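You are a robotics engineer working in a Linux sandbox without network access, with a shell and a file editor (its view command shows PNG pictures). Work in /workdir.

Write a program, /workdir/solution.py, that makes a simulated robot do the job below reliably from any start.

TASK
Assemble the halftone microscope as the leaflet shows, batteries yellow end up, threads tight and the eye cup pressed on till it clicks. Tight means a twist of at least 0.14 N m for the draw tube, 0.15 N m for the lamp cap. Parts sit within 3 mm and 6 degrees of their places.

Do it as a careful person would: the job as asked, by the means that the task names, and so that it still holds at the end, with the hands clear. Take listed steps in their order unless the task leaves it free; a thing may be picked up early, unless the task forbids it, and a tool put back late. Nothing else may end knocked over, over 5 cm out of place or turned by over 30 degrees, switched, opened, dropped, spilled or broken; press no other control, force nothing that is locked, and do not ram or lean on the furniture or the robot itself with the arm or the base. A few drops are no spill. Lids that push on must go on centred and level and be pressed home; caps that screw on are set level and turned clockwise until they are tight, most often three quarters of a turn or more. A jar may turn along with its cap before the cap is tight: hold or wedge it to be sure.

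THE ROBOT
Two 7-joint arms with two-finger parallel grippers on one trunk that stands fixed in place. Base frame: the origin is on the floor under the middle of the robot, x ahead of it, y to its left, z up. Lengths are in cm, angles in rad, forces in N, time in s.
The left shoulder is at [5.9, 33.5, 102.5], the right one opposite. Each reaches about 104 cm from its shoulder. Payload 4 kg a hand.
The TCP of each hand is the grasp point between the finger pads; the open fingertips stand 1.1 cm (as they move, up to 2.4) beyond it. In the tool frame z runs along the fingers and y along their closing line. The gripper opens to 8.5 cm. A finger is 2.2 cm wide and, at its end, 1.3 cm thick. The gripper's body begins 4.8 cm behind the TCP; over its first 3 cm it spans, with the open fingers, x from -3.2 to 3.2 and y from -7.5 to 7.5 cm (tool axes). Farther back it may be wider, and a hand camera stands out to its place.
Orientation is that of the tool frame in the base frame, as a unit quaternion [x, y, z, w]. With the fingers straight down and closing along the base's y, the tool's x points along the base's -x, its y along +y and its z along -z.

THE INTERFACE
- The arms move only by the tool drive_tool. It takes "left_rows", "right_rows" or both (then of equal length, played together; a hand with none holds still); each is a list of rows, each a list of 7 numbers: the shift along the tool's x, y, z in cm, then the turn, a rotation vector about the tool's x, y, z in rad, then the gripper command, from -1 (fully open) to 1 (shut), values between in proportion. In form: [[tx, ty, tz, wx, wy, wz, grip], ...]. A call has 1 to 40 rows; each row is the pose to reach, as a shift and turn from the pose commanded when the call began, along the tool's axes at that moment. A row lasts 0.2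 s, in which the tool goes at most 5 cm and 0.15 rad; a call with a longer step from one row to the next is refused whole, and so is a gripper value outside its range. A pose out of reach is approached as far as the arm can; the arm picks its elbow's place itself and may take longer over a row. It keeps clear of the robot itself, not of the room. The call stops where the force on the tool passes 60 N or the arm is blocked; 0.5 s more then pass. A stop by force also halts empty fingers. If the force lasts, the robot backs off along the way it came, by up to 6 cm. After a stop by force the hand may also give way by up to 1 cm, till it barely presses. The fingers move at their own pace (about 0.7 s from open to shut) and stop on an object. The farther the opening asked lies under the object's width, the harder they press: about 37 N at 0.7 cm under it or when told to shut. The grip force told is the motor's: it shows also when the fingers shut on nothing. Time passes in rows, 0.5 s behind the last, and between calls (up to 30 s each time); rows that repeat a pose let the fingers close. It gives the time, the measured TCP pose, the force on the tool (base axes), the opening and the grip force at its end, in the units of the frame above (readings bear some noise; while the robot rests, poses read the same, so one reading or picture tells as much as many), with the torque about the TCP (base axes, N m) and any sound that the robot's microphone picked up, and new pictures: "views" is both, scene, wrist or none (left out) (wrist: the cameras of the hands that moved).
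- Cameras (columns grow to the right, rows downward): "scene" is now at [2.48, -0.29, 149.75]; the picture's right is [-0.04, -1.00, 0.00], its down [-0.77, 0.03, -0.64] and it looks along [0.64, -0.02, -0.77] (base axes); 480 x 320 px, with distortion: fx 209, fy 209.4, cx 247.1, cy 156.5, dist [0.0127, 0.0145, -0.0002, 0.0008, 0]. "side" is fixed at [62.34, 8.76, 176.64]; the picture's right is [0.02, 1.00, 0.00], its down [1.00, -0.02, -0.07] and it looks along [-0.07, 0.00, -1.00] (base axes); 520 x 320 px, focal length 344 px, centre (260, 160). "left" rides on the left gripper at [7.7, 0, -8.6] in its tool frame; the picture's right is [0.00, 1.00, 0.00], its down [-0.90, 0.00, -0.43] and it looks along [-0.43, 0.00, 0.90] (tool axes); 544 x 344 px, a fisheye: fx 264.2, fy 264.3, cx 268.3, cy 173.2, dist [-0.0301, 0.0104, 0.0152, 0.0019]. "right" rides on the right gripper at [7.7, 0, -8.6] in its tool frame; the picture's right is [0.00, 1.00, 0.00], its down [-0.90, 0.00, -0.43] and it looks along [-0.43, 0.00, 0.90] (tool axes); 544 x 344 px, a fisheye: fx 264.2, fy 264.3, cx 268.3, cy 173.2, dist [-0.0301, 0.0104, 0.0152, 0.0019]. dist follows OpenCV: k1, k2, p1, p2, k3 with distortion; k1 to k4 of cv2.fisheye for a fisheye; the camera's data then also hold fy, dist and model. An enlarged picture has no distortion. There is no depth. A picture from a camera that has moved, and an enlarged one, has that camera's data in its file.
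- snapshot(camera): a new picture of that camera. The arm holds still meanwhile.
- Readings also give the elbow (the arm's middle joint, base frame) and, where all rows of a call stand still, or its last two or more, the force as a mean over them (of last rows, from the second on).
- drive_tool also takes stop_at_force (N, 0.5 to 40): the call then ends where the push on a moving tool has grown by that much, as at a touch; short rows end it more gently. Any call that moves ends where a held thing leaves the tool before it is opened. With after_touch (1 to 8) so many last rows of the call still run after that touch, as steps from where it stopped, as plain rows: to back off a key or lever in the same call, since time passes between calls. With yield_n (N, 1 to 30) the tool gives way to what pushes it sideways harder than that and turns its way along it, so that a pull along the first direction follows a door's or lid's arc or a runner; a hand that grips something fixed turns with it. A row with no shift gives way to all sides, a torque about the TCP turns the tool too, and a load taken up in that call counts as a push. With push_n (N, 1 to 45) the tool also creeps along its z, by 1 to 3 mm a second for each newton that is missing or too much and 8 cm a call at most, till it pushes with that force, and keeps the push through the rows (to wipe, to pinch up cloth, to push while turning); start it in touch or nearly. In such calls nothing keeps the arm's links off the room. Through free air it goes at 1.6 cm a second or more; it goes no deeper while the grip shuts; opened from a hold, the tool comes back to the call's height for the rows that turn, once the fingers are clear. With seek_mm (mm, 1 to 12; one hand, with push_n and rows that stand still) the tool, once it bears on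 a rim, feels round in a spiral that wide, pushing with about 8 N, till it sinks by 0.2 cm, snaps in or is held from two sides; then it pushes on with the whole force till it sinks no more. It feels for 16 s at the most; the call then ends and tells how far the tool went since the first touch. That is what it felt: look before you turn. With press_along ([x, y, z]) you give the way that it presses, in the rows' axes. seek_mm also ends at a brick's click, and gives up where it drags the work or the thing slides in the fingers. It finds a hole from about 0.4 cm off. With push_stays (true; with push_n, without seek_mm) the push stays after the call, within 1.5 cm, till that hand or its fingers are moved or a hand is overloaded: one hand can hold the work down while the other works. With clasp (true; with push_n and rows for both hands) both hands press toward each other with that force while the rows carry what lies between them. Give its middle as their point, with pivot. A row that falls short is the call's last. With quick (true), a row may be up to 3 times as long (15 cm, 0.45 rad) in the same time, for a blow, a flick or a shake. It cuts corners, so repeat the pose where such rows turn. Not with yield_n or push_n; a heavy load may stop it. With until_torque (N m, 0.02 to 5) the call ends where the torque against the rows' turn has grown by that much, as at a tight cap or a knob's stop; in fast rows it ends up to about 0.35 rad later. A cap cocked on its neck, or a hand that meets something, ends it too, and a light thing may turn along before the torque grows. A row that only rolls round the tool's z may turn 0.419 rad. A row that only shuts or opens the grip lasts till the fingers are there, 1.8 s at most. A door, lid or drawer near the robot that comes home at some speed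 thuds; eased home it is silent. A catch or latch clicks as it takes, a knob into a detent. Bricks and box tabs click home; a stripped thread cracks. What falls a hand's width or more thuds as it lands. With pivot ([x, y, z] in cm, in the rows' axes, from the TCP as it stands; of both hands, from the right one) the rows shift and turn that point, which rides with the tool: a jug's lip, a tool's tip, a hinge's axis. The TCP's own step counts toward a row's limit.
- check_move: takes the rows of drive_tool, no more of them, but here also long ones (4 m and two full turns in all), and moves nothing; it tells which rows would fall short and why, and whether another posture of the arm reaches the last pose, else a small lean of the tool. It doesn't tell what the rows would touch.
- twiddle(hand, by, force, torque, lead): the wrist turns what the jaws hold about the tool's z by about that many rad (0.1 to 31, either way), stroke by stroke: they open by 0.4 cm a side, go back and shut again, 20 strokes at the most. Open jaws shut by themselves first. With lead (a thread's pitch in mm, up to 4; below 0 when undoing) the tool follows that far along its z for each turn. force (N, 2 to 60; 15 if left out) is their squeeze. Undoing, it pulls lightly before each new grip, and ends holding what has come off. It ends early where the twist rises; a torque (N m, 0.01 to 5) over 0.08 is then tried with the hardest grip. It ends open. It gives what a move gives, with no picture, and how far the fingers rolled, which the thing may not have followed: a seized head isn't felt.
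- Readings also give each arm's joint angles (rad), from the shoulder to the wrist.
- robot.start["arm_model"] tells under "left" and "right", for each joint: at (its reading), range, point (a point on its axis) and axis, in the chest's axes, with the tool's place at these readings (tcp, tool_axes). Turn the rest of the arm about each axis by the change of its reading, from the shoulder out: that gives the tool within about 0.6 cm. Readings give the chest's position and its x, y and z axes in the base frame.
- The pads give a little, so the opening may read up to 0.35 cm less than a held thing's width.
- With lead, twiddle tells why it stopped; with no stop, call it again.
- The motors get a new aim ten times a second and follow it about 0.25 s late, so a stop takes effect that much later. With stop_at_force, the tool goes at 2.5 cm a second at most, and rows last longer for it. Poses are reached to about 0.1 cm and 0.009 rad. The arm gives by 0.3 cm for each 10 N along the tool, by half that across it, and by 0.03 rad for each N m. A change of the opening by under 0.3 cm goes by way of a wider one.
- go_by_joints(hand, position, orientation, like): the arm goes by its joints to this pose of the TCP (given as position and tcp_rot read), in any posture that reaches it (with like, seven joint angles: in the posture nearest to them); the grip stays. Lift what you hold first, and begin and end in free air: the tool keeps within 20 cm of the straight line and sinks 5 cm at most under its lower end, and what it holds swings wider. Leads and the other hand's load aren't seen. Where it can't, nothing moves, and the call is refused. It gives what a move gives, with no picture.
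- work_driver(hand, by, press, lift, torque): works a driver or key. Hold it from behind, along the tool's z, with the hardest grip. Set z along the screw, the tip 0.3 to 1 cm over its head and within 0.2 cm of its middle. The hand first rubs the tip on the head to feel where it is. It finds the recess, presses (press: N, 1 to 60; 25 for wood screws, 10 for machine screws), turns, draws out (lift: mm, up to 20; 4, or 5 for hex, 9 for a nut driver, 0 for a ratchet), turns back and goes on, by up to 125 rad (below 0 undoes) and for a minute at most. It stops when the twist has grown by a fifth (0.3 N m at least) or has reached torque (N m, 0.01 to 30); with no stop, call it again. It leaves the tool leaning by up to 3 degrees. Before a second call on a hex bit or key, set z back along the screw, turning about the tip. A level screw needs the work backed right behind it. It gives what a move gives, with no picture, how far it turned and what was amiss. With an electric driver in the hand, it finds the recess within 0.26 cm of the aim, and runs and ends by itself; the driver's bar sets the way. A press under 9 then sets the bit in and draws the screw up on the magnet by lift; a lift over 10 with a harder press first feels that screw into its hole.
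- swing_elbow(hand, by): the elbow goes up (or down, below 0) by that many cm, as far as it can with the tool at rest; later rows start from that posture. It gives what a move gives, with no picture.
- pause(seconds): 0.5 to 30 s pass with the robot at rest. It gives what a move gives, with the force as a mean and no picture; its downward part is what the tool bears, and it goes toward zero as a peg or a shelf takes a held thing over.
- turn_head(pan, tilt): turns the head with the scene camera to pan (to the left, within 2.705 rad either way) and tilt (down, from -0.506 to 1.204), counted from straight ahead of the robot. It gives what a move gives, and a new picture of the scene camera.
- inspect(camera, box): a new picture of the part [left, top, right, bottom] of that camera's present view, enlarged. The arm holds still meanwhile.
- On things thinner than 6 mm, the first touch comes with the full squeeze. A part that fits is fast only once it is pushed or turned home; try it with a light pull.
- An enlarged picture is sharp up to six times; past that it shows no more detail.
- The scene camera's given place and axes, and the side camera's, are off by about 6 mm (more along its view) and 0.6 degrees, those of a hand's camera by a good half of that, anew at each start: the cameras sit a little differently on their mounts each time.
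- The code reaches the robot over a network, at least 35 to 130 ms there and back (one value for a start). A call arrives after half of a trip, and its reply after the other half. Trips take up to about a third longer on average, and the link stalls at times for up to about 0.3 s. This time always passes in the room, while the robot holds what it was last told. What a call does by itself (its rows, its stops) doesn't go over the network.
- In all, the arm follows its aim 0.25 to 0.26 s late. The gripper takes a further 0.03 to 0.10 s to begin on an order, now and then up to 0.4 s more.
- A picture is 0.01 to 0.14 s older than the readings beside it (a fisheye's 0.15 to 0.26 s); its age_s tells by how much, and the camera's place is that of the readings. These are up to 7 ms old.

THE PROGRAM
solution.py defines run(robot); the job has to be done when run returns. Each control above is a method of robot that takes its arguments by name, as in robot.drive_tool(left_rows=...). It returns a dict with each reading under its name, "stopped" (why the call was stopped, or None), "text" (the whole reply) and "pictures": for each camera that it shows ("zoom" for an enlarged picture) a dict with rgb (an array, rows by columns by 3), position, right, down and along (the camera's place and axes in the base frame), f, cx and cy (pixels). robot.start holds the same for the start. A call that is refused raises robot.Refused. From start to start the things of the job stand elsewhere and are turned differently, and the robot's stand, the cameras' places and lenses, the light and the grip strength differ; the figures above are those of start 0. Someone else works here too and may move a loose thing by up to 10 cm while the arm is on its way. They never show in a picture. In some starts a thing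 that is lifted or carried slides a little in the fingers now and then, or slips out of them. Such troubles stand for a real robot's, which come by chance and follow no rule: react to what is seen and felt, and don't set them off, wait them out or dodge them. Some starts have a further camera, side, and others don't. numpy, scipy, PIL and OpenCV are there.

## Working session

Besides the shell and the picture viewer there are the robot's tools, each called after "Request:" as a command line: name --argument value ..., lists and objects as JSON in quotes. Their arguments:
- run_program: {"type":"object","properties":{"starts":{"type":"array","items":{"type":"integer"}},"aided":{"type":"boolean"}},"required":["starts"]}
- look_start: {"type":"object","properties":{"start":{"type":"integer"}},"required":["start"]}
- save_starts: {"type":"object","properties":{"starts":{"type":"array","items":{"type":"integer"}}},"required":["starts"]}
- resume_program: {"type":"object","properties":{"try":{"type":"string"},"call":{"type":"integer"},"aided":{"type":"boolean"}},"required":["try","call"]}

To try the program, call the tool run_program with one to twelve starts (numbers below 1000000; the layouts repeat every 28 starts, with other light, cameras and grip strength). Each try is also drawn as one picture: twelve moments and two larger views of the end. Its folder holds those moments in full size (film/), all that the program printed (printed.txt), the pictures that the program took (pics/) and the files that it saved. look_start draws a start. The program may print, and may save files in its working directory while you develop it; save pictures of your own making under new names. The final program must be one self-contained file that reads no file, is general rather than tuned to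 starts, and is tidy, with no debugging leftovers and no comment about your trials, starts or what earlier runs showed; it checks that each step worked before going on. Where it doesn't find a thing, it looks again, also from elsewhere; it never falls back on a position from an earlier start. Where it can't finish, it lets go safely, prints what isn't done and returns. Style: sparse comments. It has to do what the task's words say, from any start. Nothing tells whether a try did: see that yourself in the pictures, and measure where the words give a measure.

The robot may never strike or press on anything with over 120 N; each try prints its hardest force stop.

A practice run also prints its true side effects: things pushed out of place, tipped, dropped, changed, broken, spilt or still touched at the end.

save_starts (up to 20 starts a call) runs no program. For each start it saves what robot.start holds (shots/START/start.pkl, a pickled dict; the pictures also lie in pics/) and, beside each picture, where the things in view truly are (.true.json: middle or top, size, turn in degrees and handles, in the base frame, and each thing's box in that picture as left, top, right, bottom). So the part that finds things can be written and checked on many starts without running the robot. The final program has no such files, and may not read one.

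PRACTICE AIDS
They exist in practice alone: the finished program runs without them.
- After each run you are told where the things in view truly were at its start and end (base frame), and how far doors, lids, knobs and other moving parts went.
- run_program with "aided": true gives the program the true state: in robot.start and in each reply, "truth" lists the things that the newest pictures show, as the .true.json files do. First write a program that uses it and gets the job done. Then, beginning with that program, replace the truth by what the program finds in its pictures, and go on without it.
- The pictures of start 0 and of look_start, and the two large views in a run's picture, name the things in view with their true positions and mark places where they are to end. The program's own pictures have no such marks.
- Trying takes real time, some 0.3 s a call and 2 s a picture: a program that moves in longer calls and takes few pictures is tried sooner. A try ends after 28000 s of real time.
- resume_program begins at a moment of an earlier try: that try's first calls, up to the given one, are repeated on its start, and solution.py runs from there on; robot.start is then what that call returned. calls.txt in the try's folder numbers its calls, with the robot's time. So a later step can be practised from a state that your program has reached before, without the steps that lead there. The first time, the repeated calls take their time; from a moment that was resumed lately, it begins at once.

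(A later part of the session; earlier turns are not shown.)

```bash
cd /workdir && ls -la . src dev && cat src/00_head.py src/10_shapes.py
```

```text
.:
total 76
drwxr-xr-x 10 agent agent  4096 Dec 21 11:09 .
drwxr-xr-x 22 root  root   4096 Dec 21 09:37 ..
drwxr-xr-x  2 agent agent  4096 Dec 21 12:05 dev
-rw-r--r--  1 agent agent   779 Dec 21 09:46 mont.py
drwxr-xr-x  2 agent agent  4096 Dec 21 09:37 pics
drwxr-xr-x 32 agent agent  4096 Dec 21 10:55 runs
drwxr-xr-x 27 agent agent  4096 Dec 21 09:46 shots
-rw-r--r--  1 agent agent 28384 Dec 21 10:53 solution.py
drwxr-xr-x  2 agent agent  4096 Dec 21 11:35 src
drwxr-xr-x  2 agent agent  4096 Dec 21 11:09 src_old
drwxr-xr-x  3 agent agent  4096 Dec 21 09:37 start0
-rw-r--r--  1 agent agent   636 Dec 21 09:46 tr.py
drwxr-xr-x  2 agent agent  4096 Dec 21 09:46 v

dev:
total 10540
drwxr-xr-x  2 agent agent    4096 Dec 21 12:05 .
drwxr-xr-x 10 agent agent    4096 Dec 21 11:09 ..
-rw-r--r--  1 agent agent    2674 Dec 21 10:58 a1.py
-rw-r--r--  1 agent agent    1709 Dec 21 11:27 a10.py
-rw-r--r--  1 agent agent     838 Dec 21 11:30 a11.py
-rw-r--r--  1 agent agent     622 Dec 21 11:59 a12.py
-rw-r--r--  1 agent agent     998 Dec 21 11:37 a13.py
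-rw-r--r--  1 agent agent    1457 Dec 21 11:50 a14.py
-rw-r--r--  1 agent agent     211 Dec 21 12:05 a15.py
-rw-r--r--  1 agent agent    1947 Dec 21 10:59 a2.py
-rw-r--r--  1 agent agent     719 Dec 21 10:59 a3.py
-rw-r--r--  1 agent agent    2235 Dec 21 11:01 a4.py
-rw-r--r--  1 agent agent     611 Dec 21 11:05 a5.py
-rw-r--r--  1 agent agent     245 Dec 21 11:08 a6.py
-rw-r--r--  1 agent agent     279 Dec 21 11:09 a7.py
-rw-r--r--  1 agent agent     518 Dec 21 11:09 a8.py
-rw-r--r--  1 agent agent    1202 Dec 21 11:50 a9.py
-rw-r--r--  1 agent agent    2758 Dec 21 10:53 c1.py
-rw-r--r--  1 agent agent  558200 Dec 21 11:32 cal0.pkl
-rw-r--r--  1 agent agent  558200 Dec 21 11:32 cal1.pkl
-rw-r--r--  1 agent agent  558200 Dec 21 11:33 cal11.pkl
-rw-r--r--  1 agent agent  558200 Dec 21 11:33 cal13.pkl
-rw-r--r--  1 agent agent  558200 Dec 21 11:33 cal14.pkl
-rw-r--r--  1 agent agent  558200 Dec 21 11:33 cal15.pkl
-rw-r--r--  1 agent agent  558200 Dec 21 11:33 cal16.pkl
-rw-r--r--  1 agent agent  558200 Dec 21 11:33 cal18.pkl
-rw-r--r--  1 agent agent  558200 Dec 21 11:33 cal19.pkl
-rw-r--r--  1 agent agent  558200 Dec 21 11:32 cal2.pkl
-rw-r--r--  1 agent agent  558200 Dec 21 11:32 cal3.pkl
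-rw-r--r--  1 agent agent  558200 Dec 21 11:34 cal32.pkl
-rw-r--r--  1 agent agent  558200 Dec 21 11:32 cal5.pkl
-rw-r--r--  1 agent agent  558200 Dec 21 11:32 cal7.pkl
-rw-r--r--  1 agent agent  558200 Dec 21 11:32 cal8.pkl
-rw-r--r--  1 agent agent  558200 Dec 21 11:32 cal9.pkl
-rw-r--r--  1 agent agent 1558053 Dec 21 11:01 colours.pkl
-rw-r--r--  1 agent agent    1259 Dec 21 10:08 dbg.py
-rw-r--r--  1 agent agent     922 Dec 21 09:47 e1.py
-rw-r--r--  1 agent agent    2092 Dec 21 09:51 e2.py
-rw-r--r--  1 agent agent    1269 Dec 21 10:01 e3.py
-rw-r--r--  1 agent agent    6432 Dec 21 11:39 env.py
-rw-r--r--  1 agent agent   55042 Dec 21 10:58 fits.pkl
-rw-r--r--  1 agent agent   58049 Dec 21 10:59 fits2.pkl
-rw-r--r--  1 agent agent    2763 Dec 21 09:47 lib0.py
-rw-r--r--  1 agent agent    2751 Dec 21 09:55 meas.py
-rw-r--r--  1 agent agent     338 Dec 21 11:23 p1.py
-rw-r--r--  1 agent agent     264 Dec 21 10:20 resume.py
-rw-r--r--  1 agent agent    4462 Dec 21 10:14 x1.py
-rw-r--r--  1 agent agent    2800 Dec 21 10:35 x1lib.py
-rw-r--r--  1 agent agent     712 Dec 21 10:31 x2.py
-rw-r--r--  1 agent agent    1940 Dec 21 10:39 x3.py

src:
total 60
drwxr-xr-x  2 agent agent  4096 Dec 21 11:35 .
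drwxr-xr-x 10 agent agent  4096 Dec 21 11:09 ..
-rw-r--r--  1 agent agent  1837 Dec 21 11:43 00_head.py
-rw-r--r--  1 agent agent  9279 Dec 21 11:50 10_shapes.py
-rw-r--r--  1 agent agent  6156 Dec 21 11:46 20_view.py
-rw-r--r--  1 agent agent 10421 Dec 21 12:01 25_match.py
-rw-r--r--  1 agent agent  7792 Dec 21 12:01 27_room.py
-rw-r--r--  1 agent agent  6994 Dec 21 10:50 30_hand.py
"""Assembles the halftone microscope. Lengths in cm, angles in rad, forces in N."""
from dataclasses import dataclass, field
from functools import cache
from itertools import product

import cv2
import numpy as np
from scipy import fft
from scipy.optimize import least_squares, linear_sum_assignment
from scipy.spatial.transform import Rotation

UP = np.array([0.0, 0.0, 1.0])


class Trouble(Exception):
    """A step went wrong in a way that another try may mend."""


def unit(v):
    return v / np.linalg.norm(v, axis=-1, keepdims=True)


def turn(rotvec):
    return Rotation.from_rotvec(rotvec).as_matrix()


def rotvec(matrix):
    return Rotation.from_matrix(matrix).as_rotvec()


def heading(angle):
    return np.stack([np.cos(angle), np.sin(angle), np.zeros_like(angle)], axis=-1)


def angle_between(a, b):
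    return float(np.arctan2(np.linalg.norm(np.cross(a, b)), a @ b))


def swing(a, b):
    """The shortest rotation that takes direction a to direction b."""
    hinge = np.cross(a, b)
    if np.linalg.norm(hinge) < 1e-9:
        hinge = np.cross(a, [0.6, 0.8, 0.0])
    return turn(unit(hinge) * angle_between(a, b))


@dataclass
class Pose:
    p: np.ndarray
    R: np.ndarray = field(default_factory=lambda: np.eye(3))

    @property
    def axis(self):
        return self.R[:, 2]

    def __mul__(self, other):
        return Pose(self.p + self.R @ other.p, self.R @ other.R)

    def inverse(self):
        return Pose(-self.R.T @ self.p, self.R.T)

    def to_base(self, points):
        return points @ self.R.T + self.p

    def to_own(self, points):
        return (points - self.p) @ self.R

    def shifted(self, by):
        return Pose(self.p + by, self.R)

    def toward(self, other, share):
        return Pose(self.p + share * (other.p - self.p), self.R @ turn(share * rotvec(self.R.T @ other.R)))


# ---------------------------------------------------------------- shapes

class Solid:
    """A shape in its own frame, with the origin at its middle."""

    def edges(self, eye):
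        """Points and tangents of the edges that show from the eye."""
        points, tangents = self.all_edges(eye)
        keep = ~self.hides(points, eye)
        return points[keep], tangents[keep]

    def patches(self, eye):
        """Points of the painted faces that show from the eye, and the area that each takes up there, by paint."""
        points, normals, paints = self.skin
        areas = (normals * unit(eye - points)).sum(axis=1)
        keep = areas > 0.1 * np.linalg.norm(normals, axis=1)
        keep[keep] = ~self.hides(points[keep], eye)
        return {paint: (points[keep & (paints == paint)], areas[keep & (paints == paint)])
                for paint in np.unique(paints[keep]) if paint}


def joined(groups):
    return [np.concatenate(column) for column in zip(*groups)]


def circle(radius, step):
    return heading(np.linspace(0, 2 * np.pi, int(2 * np.pi * radius / step) + 1, endpoint=False))


class Lathed(Solid):
    """A solid of revolution about z. Corners are (radius, height, paint of the face that follows)."""

    GRID = 50

    def __init__(self, *corners):
        self.outline = np.array([c[:2] for c in corners], float)
        self.radius, self.height = self.outline.max(axis=0)
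        self.outline[:, 1] -= self.height / 2
        self.size = float(np.hypot(2 * self.radius, self.height))
        self.step, self.paints = self.radius / 12, {c[2] for c in corners if len(c) > 2}
        cells = self.cells(*self.outline.T)
        section = cv2.fillPoly(np.zeros(cells.max(axis=0)[::-1] + 3, np.uint8), [cells], 1)
        self.section = cv2.erode(section, np.ones((3, 3), np.uint8)) > 0
        rims, skin, self.walls = [], [], []
        for corner, a, b in zip(corners, self.outline, np.roll(self.outline, -1, axis=0)):
            if a[0] > 0:
                out = circle(a[0], self.step)
                rims.append((a[0] * out + a[1] * UP, np.cross(UP, out)))
            if a[0] == b[0] and b[1] > a[1] + 0.25:
                self.walls.append((a[0], np.arange(a[1] + self.step / 2, b[1], self.step)[:, None] * UP))
            count = int(np.linalg.norm(b - a) / (2 * self.step)) + 1
            for r, z in a + (np.arange(count)[:, None] + 0.5) / count * (b - a):
                out = circle(r, 2 * self.step)
                normals = ((b - a)[1] * out - (b - a)[0] * UP) * 2 * np.pi * r / len(out) / count
                skin.append((r * out + z * UP, normals, np.full(len(out), (*corner, "")[2])))
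        self.rims, self.skin = joined(rims), joined(skin)

    def cells(self, r, z):
        return np.rint(np.stack([r, z + self.height / 2 + 0.04], axis=-1) * self.GRID).astype(np.int32)

    def edges(self, eye):
        spin, edges, _ = self.aspect(eye)
        return [vectors @ spin.T for vectors in edges]

    def patches(self, eye):
        spin, _, patches = self.aspect(eye)
        return {paint: (points @ spin.T, areas) for paint, (points, areas) in patches.items()}

    def aspect(self, eye):
        """The shape looks the same all round, so what shows is worked out once for each tilt and distance."""
        tilt, distance = np.arctan2(np.hypot(*eye[:2]), eye[2]), np.linalg.norm(eye)
        return turn(np.arctan2(eye[1], eye[0]) * UP), *self.showing(round(tilt * 25) / 25, round(np.log(distance) * 5) / 5)

    @cache
    def showing(self, tilt, log_distance):
        eye = np.exp(log_distance) * np.array([np.sin(tilt), 0, np.cos(tilt)])
        return super().edges(eye), super().patches(eye)

    def all_edges(self, eye):
        edges, away = [self.rims], np.hypot(*eye[:2])
        for (r, along), side in product(self.walls, (-1, 1)):
            if away > r + 1:
                limb = heading(np.arctan2(eye[1], eye[0]) + side * np.arccos(r / away))
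                edges.append((r * limb + along, np.tile(UP, (len(along), 1))))
        return joined(edges)

    def hides(self, points, eye):
        sight = unit(eye - points)
        start = np.maximum(-(points * sight).sum(axis=1) - self.size / 2, 0)
        ray = points[:, None] + (start[:, None] + np.r_[0.04:0.6:0.06, 0.6:self.size:0.18])[..., None] * sight[:, None]
        cells = np.clip(self.cells(np.hypot(ray[..., 0], ray[..., 1]), ray[..., 2]),
                        0, np.array(self.section.shape[::-1]) - 1)
        return self.section[cells[..., 1], cells[..., 0]].any(axis=1)

    def distance(self, points):
        """To the cylinder that holds the shape."""
        return box_distance(np.c_[np.hypot(points[:, 0], points[:, 1]), points[:, 2]], [self.radius, self.height / 2])

    def depth(self, axis):
        """How far the lowest point lies under the middle when the shape's axis points that way."""
        return float((self.outline[:, 0] * np.hypot(*axis[:2]) - self.outline[:, 1] * axis[2]).max())


def box_distance(points, half):
    beyond = np.abs(points) - half
    return np.linalg.norm(np.maximum(beyond, 0), axis=-1) + np.minimum(beyond.max(axis=-1), 0)


def box_points(low, high, step):
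    """Points on a box's faces, and for each how many faces it is on."""
    lines = [np.linspace(a, b, int((b - a) / step) + 2) for a, b in zip(low, high)]
    points = np.stack(np.meshgrid(*lines), axis=-1).reshape(-1, 3)
    outer = (points == low) | (points == high)
    return points[outer.any(axis=1)], outer[outer.any(axis=1)]


class Block(Solid):
    def __init__(self, size, paint):
        self.half = np.array(size) / 2
        points, outer = box_points(-self.half, self.half, 0.3)
        on_edge = outer.sum(axis=1) == 2
        self.lines = points[on_edge], 1.0 * ~outer[on_edge]
        points, outer = box_points(-self.half, self.half, 0.7)
        on_face = outer.sum(axis=1) == 1
        self.skin = points[on_face], 0.5 * (np.sign(points) * outer)[on_face], np.full(on_face.sum(), paint)

    def all_edges(self, eye):
        return self.lines

    def hides(self, points, eye):
        sight = eye - points + 1e-9
        a, b = ((side * (self.half - 0.02) - points) / sight for side in (-1, 1))
        return np.maximum(np.minimum(a, b).max(axis=1), 0) < np.maximum(a, b).min(axis=1)

    def distance(self, points):
        return box_distance(points, self.half)


class Body(Solid):
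    """Upright shapes fixed together, each at its offset. The origin is under the middle, on the table."""

    def __init__(self, size, *members):
        self.size, self.members = size, [(shape, np.array(at, float)) for shape, at in members]
        self.skin = joined((shape.skin[0] + at, *shape.skin[1:]) for shape, at in self.members)

    def with_part(self, shape, at):
        return Body(self.size, *self.members, (shape, at))

    def all_edges(self, eye):
        edges = [(shape.edges(eye - at), at) for shape, at in self.members]
        return joined((points + at, tangents) for (points, tangents), at in edges)

    def hides(self, points, eye):
        return np.any([shape.hides(points - at, eye - at) for shape, at in self.members], axis=0)

    def distance(self, points):
        return np.min([shape.distance(points - at) for shape, at in self.members], axis=0)


def ring(paint, bore):
    return Lathed((bore, 0.1), (bore + 0.1, 0, paint), (1.1, 0), (1.195, 0.1, paint), (1.195, 1.3), (1.1, 1.4, paint),
                  (bore + 0.1, 1.4), (bore, 1.3))


LENS, SPACER, SCALE = ring("gold", 0.8), ring("white", 0.85), ring("red", 0.8)
DRAW_TUBE = Lathed((1.7, 0, "black"), (1.9, 0), (1.98, 0.08, "black"), (1.98, 0.98), (2.05, 1.06, "black"), (2.05, 2.1),
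                   (1.94, 2.22, "black"), (1.53, 2.22), (1.53, 4.68), (1.44, 4.8, "chrome"), (1.28, 4.8), (1.18, 4.69),
                   (1.18, 1.06), (1.7, 1.06))
EYEPIECE = Lathed((0, 0, "chrome"), (1.04, 0), (1.14, 0.11, "chrome"), (1.14, 2.0), (1.44, 2.0, "black"), (1.44, 3.9), (1.35, 4.0, "black"),
                  (0.7, 4.0, "glass"), (0, 4.0))
EYE_CUP = Lathed((1.47, 0.08), (1.55, 0, "blue"), (1.77, 0), (1.85, 0.08, "blue"), (1.87, 0.74), (1.77, 0.85),
                 (1.91, 1.0), (1.95, 1.2, "blue"), (1.95, 1.9), (1.87, 2.0, "blue"), (1.68, 2.0), (1.61, 1.88, "blue"),
                 (1.61, 1.15, "blue"), (1.03, 1.2), (0.95, 1.1), (0.95, 0.85, "blue"), (1.47, 0.85, "blue"))
BATTERY = Lathed((0, 0, "chrome"), (0.65, 0), (0.71, 0.06, "green"), (0.71, 3.58, "yellow"), (0.71, 4.82), (0.65, 4.9, "chrome"),
                 (0.26, 4.92), (0.26, 5.0), (0, 5.0))
LAMP_CAP = Lathed((1.2, 0, "black"), (1.44, 0), (1.5, 0.06, "black"), (1.5, 0.95, "black"), (1.52, 1.95),
                  (1.4, 2.1, "black"), (0, 2.1), (0, 1.2, "black"), (1.2, 1.2))
BARREL = Lathed((1.232, 0), (2.0, 0), (2.0, 2.5), (1.9, 2.6), (1.8, 2.6, "black"), (1.8, 5.5), (1.71, 5.6), (1.6, 5.6),
                (1.6, 6.5), (1.5, 6.6), (1.332, 6.6), (1.232, 6.5))
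LAMP_TUBE = Lathed((0.752, 0), (1.1, 0), (1.1, 9.8), (1.12, 10.5), (1.015, 10.6), (0.852, 10.6), (0.752, 10.5))

BARREL_X, LAMP_X = -2.8, 4.2
STAND = Body(18, (Block((13.6, 8, 1), "steel"), (0, 0, 0.5)), (BARREL, (BARREL_X, 0, 4.3)), (LAMP_TUBE, (LAMP_X, 0, 6.3)))
BOARD = Body(37, (Block((21, 30, 0.9), "wood"), (0, 0, 0.45)), (Block((5, 27, 2.2), "wood"), (6.5, 0, 2.0)))
```

```bash
cd /workdir && cat src/20_view.py src/25_match.py
```

```text
# ---------------------------------------------------------------- pictures

CAMERA = Pose(np.array([7.66, 0.0, -8.605]), turn([0, -0.4435, 0]) @ turn(UP * np.pi / 2))


@dataclass
class Lens:
    """What has been learnt about a hand camera: errors of its mount and its told place, and the tablecloth's tone."""
    mount: Pose = field(default_factory=lambda: Pose(np.zeros(3)))
    offset: np.ndarray = field(default_factory=lambda: np.zeros(3))
    cloth: np.ndarray = field(default_factory=lambda: np.array([0.086, 0.068, 4.53]))
    play: float = 0.35


class View:
    """An enlarged picture, which is a plain pinhole view."""

    def __init__(self, picture, lens):
        self.rgb, self.lens = picture["rgb"], lens
        axes = np.array([picture["right"], picture["down"], picture["along"]], float).T
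        self.told = Pose(np.array(picture["position"], float), Rotation.from_matrix(axes).as_matrix())
        self.f, self.centre = picture["f"], np.array([picture["cx"], picture["cy"]]) - 0.5
        self.level = self.rgb.astype(np.float32) + 10
        self.log = np.log(self.level)

    @property
    def camera(self):
        return self.told.shifted(-self.lens.offset) * self.lens.mount

    @property
    def tool(self):
        return self.told.shifted(-self.lens.offset) * CAMERA.inverse()

    def project(self, points):
        local = self.camera.to_own(points)
        return self.f * local[..., :2] / np.maximum(local[..., 2:], 0.1) + self.centre

    def inside(self, pixels, margin=2):
        return ((pixels > margin) & (pixels < np.array(self.rgb.shape[1::-1]) - 1 - margin)).all(axis=-1)

    def shows(self, points, margin=2):
        """Whether the points lie in the picture and clear of the open fingers."""
        ahead = self.tool.to_own(points) - CAMERA.p
        return self.inside(self.project(points), margin) & (ahead[..., 0] > -0.66 * ahead[..., 2])

    def scale(self, point):
        return self.f / self.camera.to_own(point)[2]

    def outline(self, shape, pose):
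        """The shape's edges here: points in the base frame, their pixels and the normals there."""
        points, tangents = shape.edges(pose.to_own(self.camera.p))
        points, ahead = pose.to_base(points), pose.to_base(points + 1e-3 * tangents)
        pixels = self.project(points)
        return points, pixels, unit(self.project(ahead) - pixels + 1e-12)[:, ::-1] * [1, -1]

    def nearest_edges(self, pixels, normals, reach):
        """How far along each normal the picture has an edge, and how clear that edge is."""
        blur = max(0.8, reach / 5)
        low = np.maximum(pixels.min(axis=0) - 3 * reach - 4, 0).astype(int)
        high = (pixels.max(axis=0) + 3 * reach + 4).astype(int)
        image = cv2.GaussianBlur(self.level[low[1]:high[1], low[0]:high[0]], (0, 0), blur)
        offsets = np.linspace(-1.2 * reach, 1.2 * reach, 25)
        line = pixels[:, None] - low + offsets[:, None] * normals[:, None]

        def slope(step):
            ahead, behind = (sample(image, line + s * step[:, None]) for s in (blur, -blur))
            return np.linalg.norm(ahead - behind, axis=-1)

        across = slope(normals)
        middle = across[:, 1:-1]
        peaks = (middle >= across[:, 2:]) & (middle > across[:, :-2])
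        clear = np.maximum(across - slope(normals[:, ::-1] * [1, -1]), 0) / (sample(image, line).mean(axis=-1) + 10)
        clear = clear[:, 1:-1]
        clear = peaks * clear ** 2 / (clear ** 2 + 0.07 ** 2)
        best = np.argmax(clear * np.exp(-(offsets[1:-1] / reach) ** 2), axis=1)
        rows = np.arange(len(best))
        a, b, c = (across[rows, best + k] for k in range(3))
        found = offsets[best + 1] + (offsets[1] - offsets[0]) * 0.5 * (a - c) / np.minimum(a - 2 * b + c, -1e-6)
        return np.clip(found, -2 * reach, 2 * reach), clear[rows, best]


def sample(image, pixels):
    pixels = pixels.astype(np.float32)
    return cv2.remap(image, pixels[..., 0], pixels[..., 1], cv2.INTER_LINEAR, borderMode=cv2.BORDER_REPLICATE)


FREE = np.array([1, 1, 1, 0.3, 0.3, 0.3])
LEVEL = np.array([1, 1, 1, 1e-5, 1e-5, 0.3])
SLIDING = np.array([1, 1, 1e-3, 1e-5, 1e-5, 0.3])
MOUNT_SLACK = np.repeat([0.3, 0.006], 3)


def edge_equations(view, shape, pose, reach, free_mount):
    """Linear equations, in cm, for a shift and turn of the pose and of the camera's mount, with their weights."""
    points, pixels, normals = view.outline(shape, pose)
    points, pixels, normals = (values[view.inside(pixels)] for values in (points, pixels, normals))
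    if not len(points):
        return np.zeros((0, 12)), *np.zeros((3, 0))
    scale = view.scale(points.mean(axis=0))
    found, clear = view.nearest_edges(pixels, normals, max(reach * scale, 2.0))
    local = view.camera.to_own(points)
    slope = np.c_[normals, -(normals * local[:, :2]).sum(axis=1) / local[:, 2]] * view.f / local[:, 2:] / scale
    in_base = slope @ view.camera.R.T
    terms = np.c_[in_base, np.cross(points - pose.p, in_base), -np.c_[slope, np.cross(local, slope)] * free_mount]
    return terms, found / scale, clear, clear * np.exp(-(found / max(0.04 * scale, 1)) ** 2)


def refine(views, shape, pose, slack=FREE, reaches=(0.25, 0.2, 0.14, 0.1, 0.07, 0.05, 0.05), lens=None):
    """Draws the pose onto the pictures' edges, and with it the mount of the lens, if one is given.

    Gives the pose and the share of its edges that were met."""
    stiffness = np.diag(np.r_[slack, MOUNT_SLACK] ** -2.0)
    moved = np.zeros(12)
    for reach in reaches:
        terms, found, clear, met = joined(edge_equations(view, shape, pose, reach, view.lens is lens) for view in views)
        step = np.zeros(12)
        for _ in range(4):
            weight = clear / (1 + ((found - terms @ step) / (0.3 * reach)) ** 2) / 0.1 ** 2
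            step = np.linalg.solve(terms.T @ (terms * weight[:, None]) + stiffness,
                                   terms.T @ (weight * found) - stiffness @ moved)
        moved += step
        pose = Pose(pose.p + step[:3], turn(step[3:6]) @ pose.R)
        if lens:
            lens.mount = lens.mount * Pose(step[6:9], turn(step[9:]))
    return pose, met.sum() / max(len(met), 1)


# Middle and spread of each paint's tone (log of red/green, blue/green and green), counted from the tablecloth's.
PAINTS = {
    "cloth": ((0, 0, 0), (0.035, 0.04, 0.5)),
    "wood": ((0.09, -0.39, 0.65), (0.1, 0.16, 0.55)),
    "steel": ((-0.16, 0.02, 0.2), (0.04, 0.05, 0.5)),
    "black": ((-0.075, -0.08, -0.3), (0.05, 0.09, 0.7)),
    "chrome": ((-0.075, -0.07, 0.45), (0.055, 0.08, 0.7)),
    "white": ((-0.07, -0.1, 0.9), (0.06, 0.08, 0.45)),
    "glass": ((-0.43, 0.2, 0.2), (0.1, 0.08, 0.5)),
    "gold": ((0.21, -1.05, -0.05), (0.16, 0.38, 0.6)),
    "red": ((1.15, -0.25, -1.1), (0.55, 0.4, 1.2)),
    "green": ((-0.5, -0.52, 0.15), (0.3, 0.22, 0.7)),
    "yellow": ((0.04, -1.0, 0.85), (0.14, 0.33, 0.5)),
    "blue": ((-0.45, 0.42, -0.1), (0.16, 0.14, 0.9)),
}


def tone_of(log):
    return log @ np.array([[1, 0, 0], [-1, -1, 1], [0, 1, 0]], np.float32)


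def paint_fit(tone, paint):
    middle, spread = PAINTS[paint]
    return (1 / (1 + (((tone - middle) / spread) ** 2).sum(axis=-1) ** 2)).astype(np.float32)


class Evidence:
    """A small copy of a view round a point: edge directions and paints, to be matched with templates."""

    def __init__(self, view, point, span, density):
        self.view, self.zoom = view, density / view.scale(point)
        self.side = fft.next_fast_len(int(2 * span * density), real=True)
        self.corner = view.project(point) - (self.side // 2) / self.zoom
        grid = self.corner + np.dstack(np.mgrid[:self.side, :self.side][::-1]) / self.zoom
        log = sample(cv2.GaussianBlur(view.log, (0, 0), max(0.6, 0.5 / self.zoom)), grid)
        self.inside, self.tone = view.inside(grid), tone_of(log) - view.lens.cloth
        dx, dy = (cv2.Sobel(log, cv2.CV_32F, *order, scale=1 / 8) for order in ((1, 0), (0, 1)))
        xx, yy, xy = ((a * b).sum(axis=2) for a, b in ((dx, dx), (dy, dy), (dx, dy)))
        self.spectra = {name: fft.rfft2(cv2.GaussianBlur(edges * self.inside / (xx + yy + 0.04 ** 2), (0, 0), 0.6))
                        for name, edges in (("square", xx - yy), ("slant", 2 * xy))}

    def match(self, layer, offsets, values):
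        if layer not in self.spectra:
            self.spectra[layer] = fft.rfft2(paint_fit(self.tone, layer) * self.inside)
        kernel = np.zeros((self.side, self.side), np.float32)
        cells = -np.rint(offsets * self.zoom).astype(int) % self.side
        np.add.at(kernel, (cells[:, 1], cells[:, 0]), np.float32(values))
        return fft.rfft2(kernel) * self.spectra[layer]

    def scores(self, shape, pose):
        """From 0 to 1, the match of the shape, turned as in the pose, with its origin at each pixel."""
        middle = self.view.project(pose.p)
        _, pixels, normals = self.view.outline(shape, pose)
        nx, ny = normals.T
        edges = (self.match("square", pixels - middle, nx * nx - ny * ny)
                 + self.match("slant", pixels - middle, 2 * nx * ny)) / len(pixels)
        patches = shape.patches(pose.to_own(self.view.camera.p))
        weight = sum(areas.sum() ** 0.5 for _, areas in patches.values())
        paints = sum(self.match(paint, self.view.project(pose.to_base(points)) - middle, areas / areas.sum() ** 0.5 / weight)
                     for paint, (points, areas) in patches.items())
        edges, paints = fft.irfft2([edges, paints], (self.side, self.side))
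        return np.maximum(edges, 0) * np.sqrt(0.05 + 0.95 * np.maximum(paints, 0))

    def pixels(self, points):
        return ((self.view.project(points) - self.corner) * self.zoom).astype(np.float32)


def disc(radius):
    return cv2.getStructuringElement(cv2.MORPH_ELLIPSE, (2 * radius + 1,) * 2)


def directions(step, tilts):
    """Axes spread evenly over a band of tilts from upright."""
    axes = []
    for tilt in np.linspace(*tilts, int(round((tilts[1] - tilts[0]) / step)) + 1):
        axes += list(np.sin(tilt) * circle(np.sin(tilt), step) + np.cos(tilt) * UP)
    return axes


def search(views, shape, guesses, reach, rises, detail):
    """For each guess at one spot, the best (score, pose) within reach and at one of the rises over it; best first."""
    density = detail / shape.size
    evidence = [Evidence(view, guesses[0].p, reach + shape.size / 2 + max(rises) + 1, density) for view in views]
    steps = np.arange(-reach, reach + 1e-6, 0.8 / density)
    shifts = np.stack(np.meshgrid(steps, steps, rises), axis=-1).reshape(len(steps), -1, 3)
    found, pixels = [], {}
    for guess in guesses:
        level = round(guess.p[2], 2)
        if level not in pixels:
            pixels[level] = [e.pixels(guess.p + shifts) for e in evidence]
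        total = 0
        for e, at in zip(evidence, pixels[level]):
            scores = e.scores(shape, guess)
            leeway = disc(round(e.view.lens.play * density))
            total += sample(0.8 * cv2.dilate(scores, leeway) + 0.2 * scores, at) / len(views)
        best = np.unravel_index(np.argmax(total), total.shape)
        found.append((float(total[best]), guess.shifted(shifts[best])))
    return sorted(found, key=lambda hit: -hit[0])


def polish(views, shape, pose, slack=FREE):
    """The pose drawn onto the edges, with a score of how well it then fits."""
    pose, met = refine(views, shape, pose, slack)
    return np.cbrt(search(views, shape, [pose], 0, [0.0], 70)[0][0] ** 2 * met), pose


def calibrate(views, shape, pose):
    """Learns a camera's mount from views of the stand from many sides; gives the stand's pose and the edges met."""
    lens, columns, seen = views[0].lens, shape.members[1:3], []
    for view, (column, at) in product(views, columns):
        place = pose * Pose(at)
        evidence = Evidence(view, place.p, 8, 14)
        middle = evidence.side // 2
        scores = evidence.scores(column, place)[middle - 16:middle + 17, middle - 16:middle + 17]
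        seen.append(view.project(place.p) + (np.array(cv2.minMaxLoc(scores)[3]) - 16) / evidence.zoom)

    def adjusted(x):
        lens.mount = Pose(x[:3], turn(x[3:6]))
        return Pose(pose.p + x[6:9], turn(x[9] * UP) @ pose.R)

    def misses(x):
        stand = adjusted(x)
        pixels = [view.project(stand.to_base(at)) for view, (_, at) in product(views, columns)]
        return np.r_[(np.array(pixels) - seen).ravel() / 2, x / np.r_[MOUNT_SLACK, 0.6, 0.6, 0.3, 0.05]]

    return refine(views, shape, adjusted(least_squares(misses, np.zeros(10), loss="soft_l1").x), LEVEL, lens=lens)


class Chart:
    """Survey pictures laid onto a level plane: for each cell, how well it fits each paint."""

    STEP, CORNER, CELLS = 0.25, np.array([36.0, -64.0]), (272, 512)

    def __init__(self, views, height):
        cells = np.dstack(np.mgrid[:self.CELLS[0], :self.CELLS[1]])
        self.points = np.dstack([self.CORNER + self.STEP * cells, np.full(self.CELLS, height)])
        self.views, self.shown = views, np.array([view.shows(self.points) for view in views])
        self.tones = np.array([sample(cv2.GaussianBlur(tone_of(view.log), (0, 0), 1.0), view.project(self.points))
                               for view in views])

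    def learn_cloth(self):
        for view in self.views:
            own = np.array([other.lens is view.lens for other in self.views])
            tones = self.tones[own][self.shown[own]][::37]
            for _ in range(4):
                view.lens.cloth = np.average(tones, axis=0, weights=paint_fit(tones - view.lens.cloth, "cloth") ** 2)

    def fit(self, *paints):
        """The mean over the views of the best fit among the paints."""
        total = np.zeros(self.CELLS, np.float32)
        for view, shown, tones in zip(self.views, self.shown, self.tones):
            total[shown] += np.max([paint_fit(tones[shown] - view.lens.cloth, paint) for paint in paints], axis=0)
        return total / np.maximum(self.shown.sum(axis=0), 1).astype(np.float32)

    def detail(self):
        """High where edges run in all directions, as they do round a small part."""
        total = np.zeros((*self.CELLS, 3), np.float32)
        for shown, tones in zip(self.shown, self.tones):
            dx, dy = (cv2.Sobel(tones, cv2.CV_32F, *order, scale=1 / 8) for order in ((1, 0), (0, 1)))
            moments = np.dstack([(a * b).sum(axis=2) for a, b in ((dx, dx), (dy, dy), (dx, dy))])
            total += shown[..., None] * moments / (moments[..., :1] + moments[..., 1:2] + 0.05 ** 2)
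        xx, yy, xy = cv2.split(self.blurred(total / np.maximum(self.shown.sum(axis=0), 1)[..., None], 1.2))
        return (xx + yy) / 2 - np.hypot((xx - yy) / 2, xy)

    def blurred(self, image, cm):
        return cv2.GaussianBlur(image, (0, 0), cm / self.STEP)

    def rectangle(self, inner, outer, size, yaws):
        """The score and pose of the rectangle that has the most of one fit inside and of the other round it."""
        half = int((np.hypot(*size) / 2 + 2) / self.STEP)
        offsets = np.dstack([*np.mgrid[-half:half + 1, -half:half + 1], np.zeros((2 * half + 1,) * 2)]) * self.STEP
        found = []
        for yaw in yaws:
            away = box_distance((offsets @ turn(yaw * UP))[..., :2], np.array(size) / 2)
            total = sum(cv2.filter2D(image, -1, zone / np.float32(zone.sum()), borderType=cv2.BORDER_CONSTANT)
                        for image, zone in ((inner, away < 0), (outer, (away > 0) & (away < 1.5))))
            found.append((total.max(), Pose(self.points[np.unravel_index(total.argmax(), total.shape)], turn(yaw * UP))))
        return max(found, key=lambda hit: hit[0])

    def hull(self, image):
        """The convex hull of the large patches of a fit."""
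        patches = cv2.morphologyEx(np.uint8(self.blurred(image, 0.5) > 0.5), cv2.MORPH_OPEN, disc(10))
        if not patches.any():
            raise Trouble("the table is not in view")
        return cv2.fillConvexPoly(patches, cv2.convexHull(cv2.findNonZero(patches)), 1)

    def peaks(self, image, count, apart, least):
        """The highest cells, each that far from the others."""
        image, cells = image.copy(), []
        while len(cells) < count and image.max() > least:
            cells.append(np.unravel_index(image.argmax(), image.shape))
            cv2.circle(image, (int(cells[-1][1]), int(cells[-1][0])), int(apart / self.STEP), 0, -1)
        return cells

    def at(self, image, points):
        cells = np.rint((points[..., :2] - self.CORNER) / self.STEP).astype(int)
        return image[tuple(np.clip(cells, 0, np.array(self.CELLS) - 1).T)]
```

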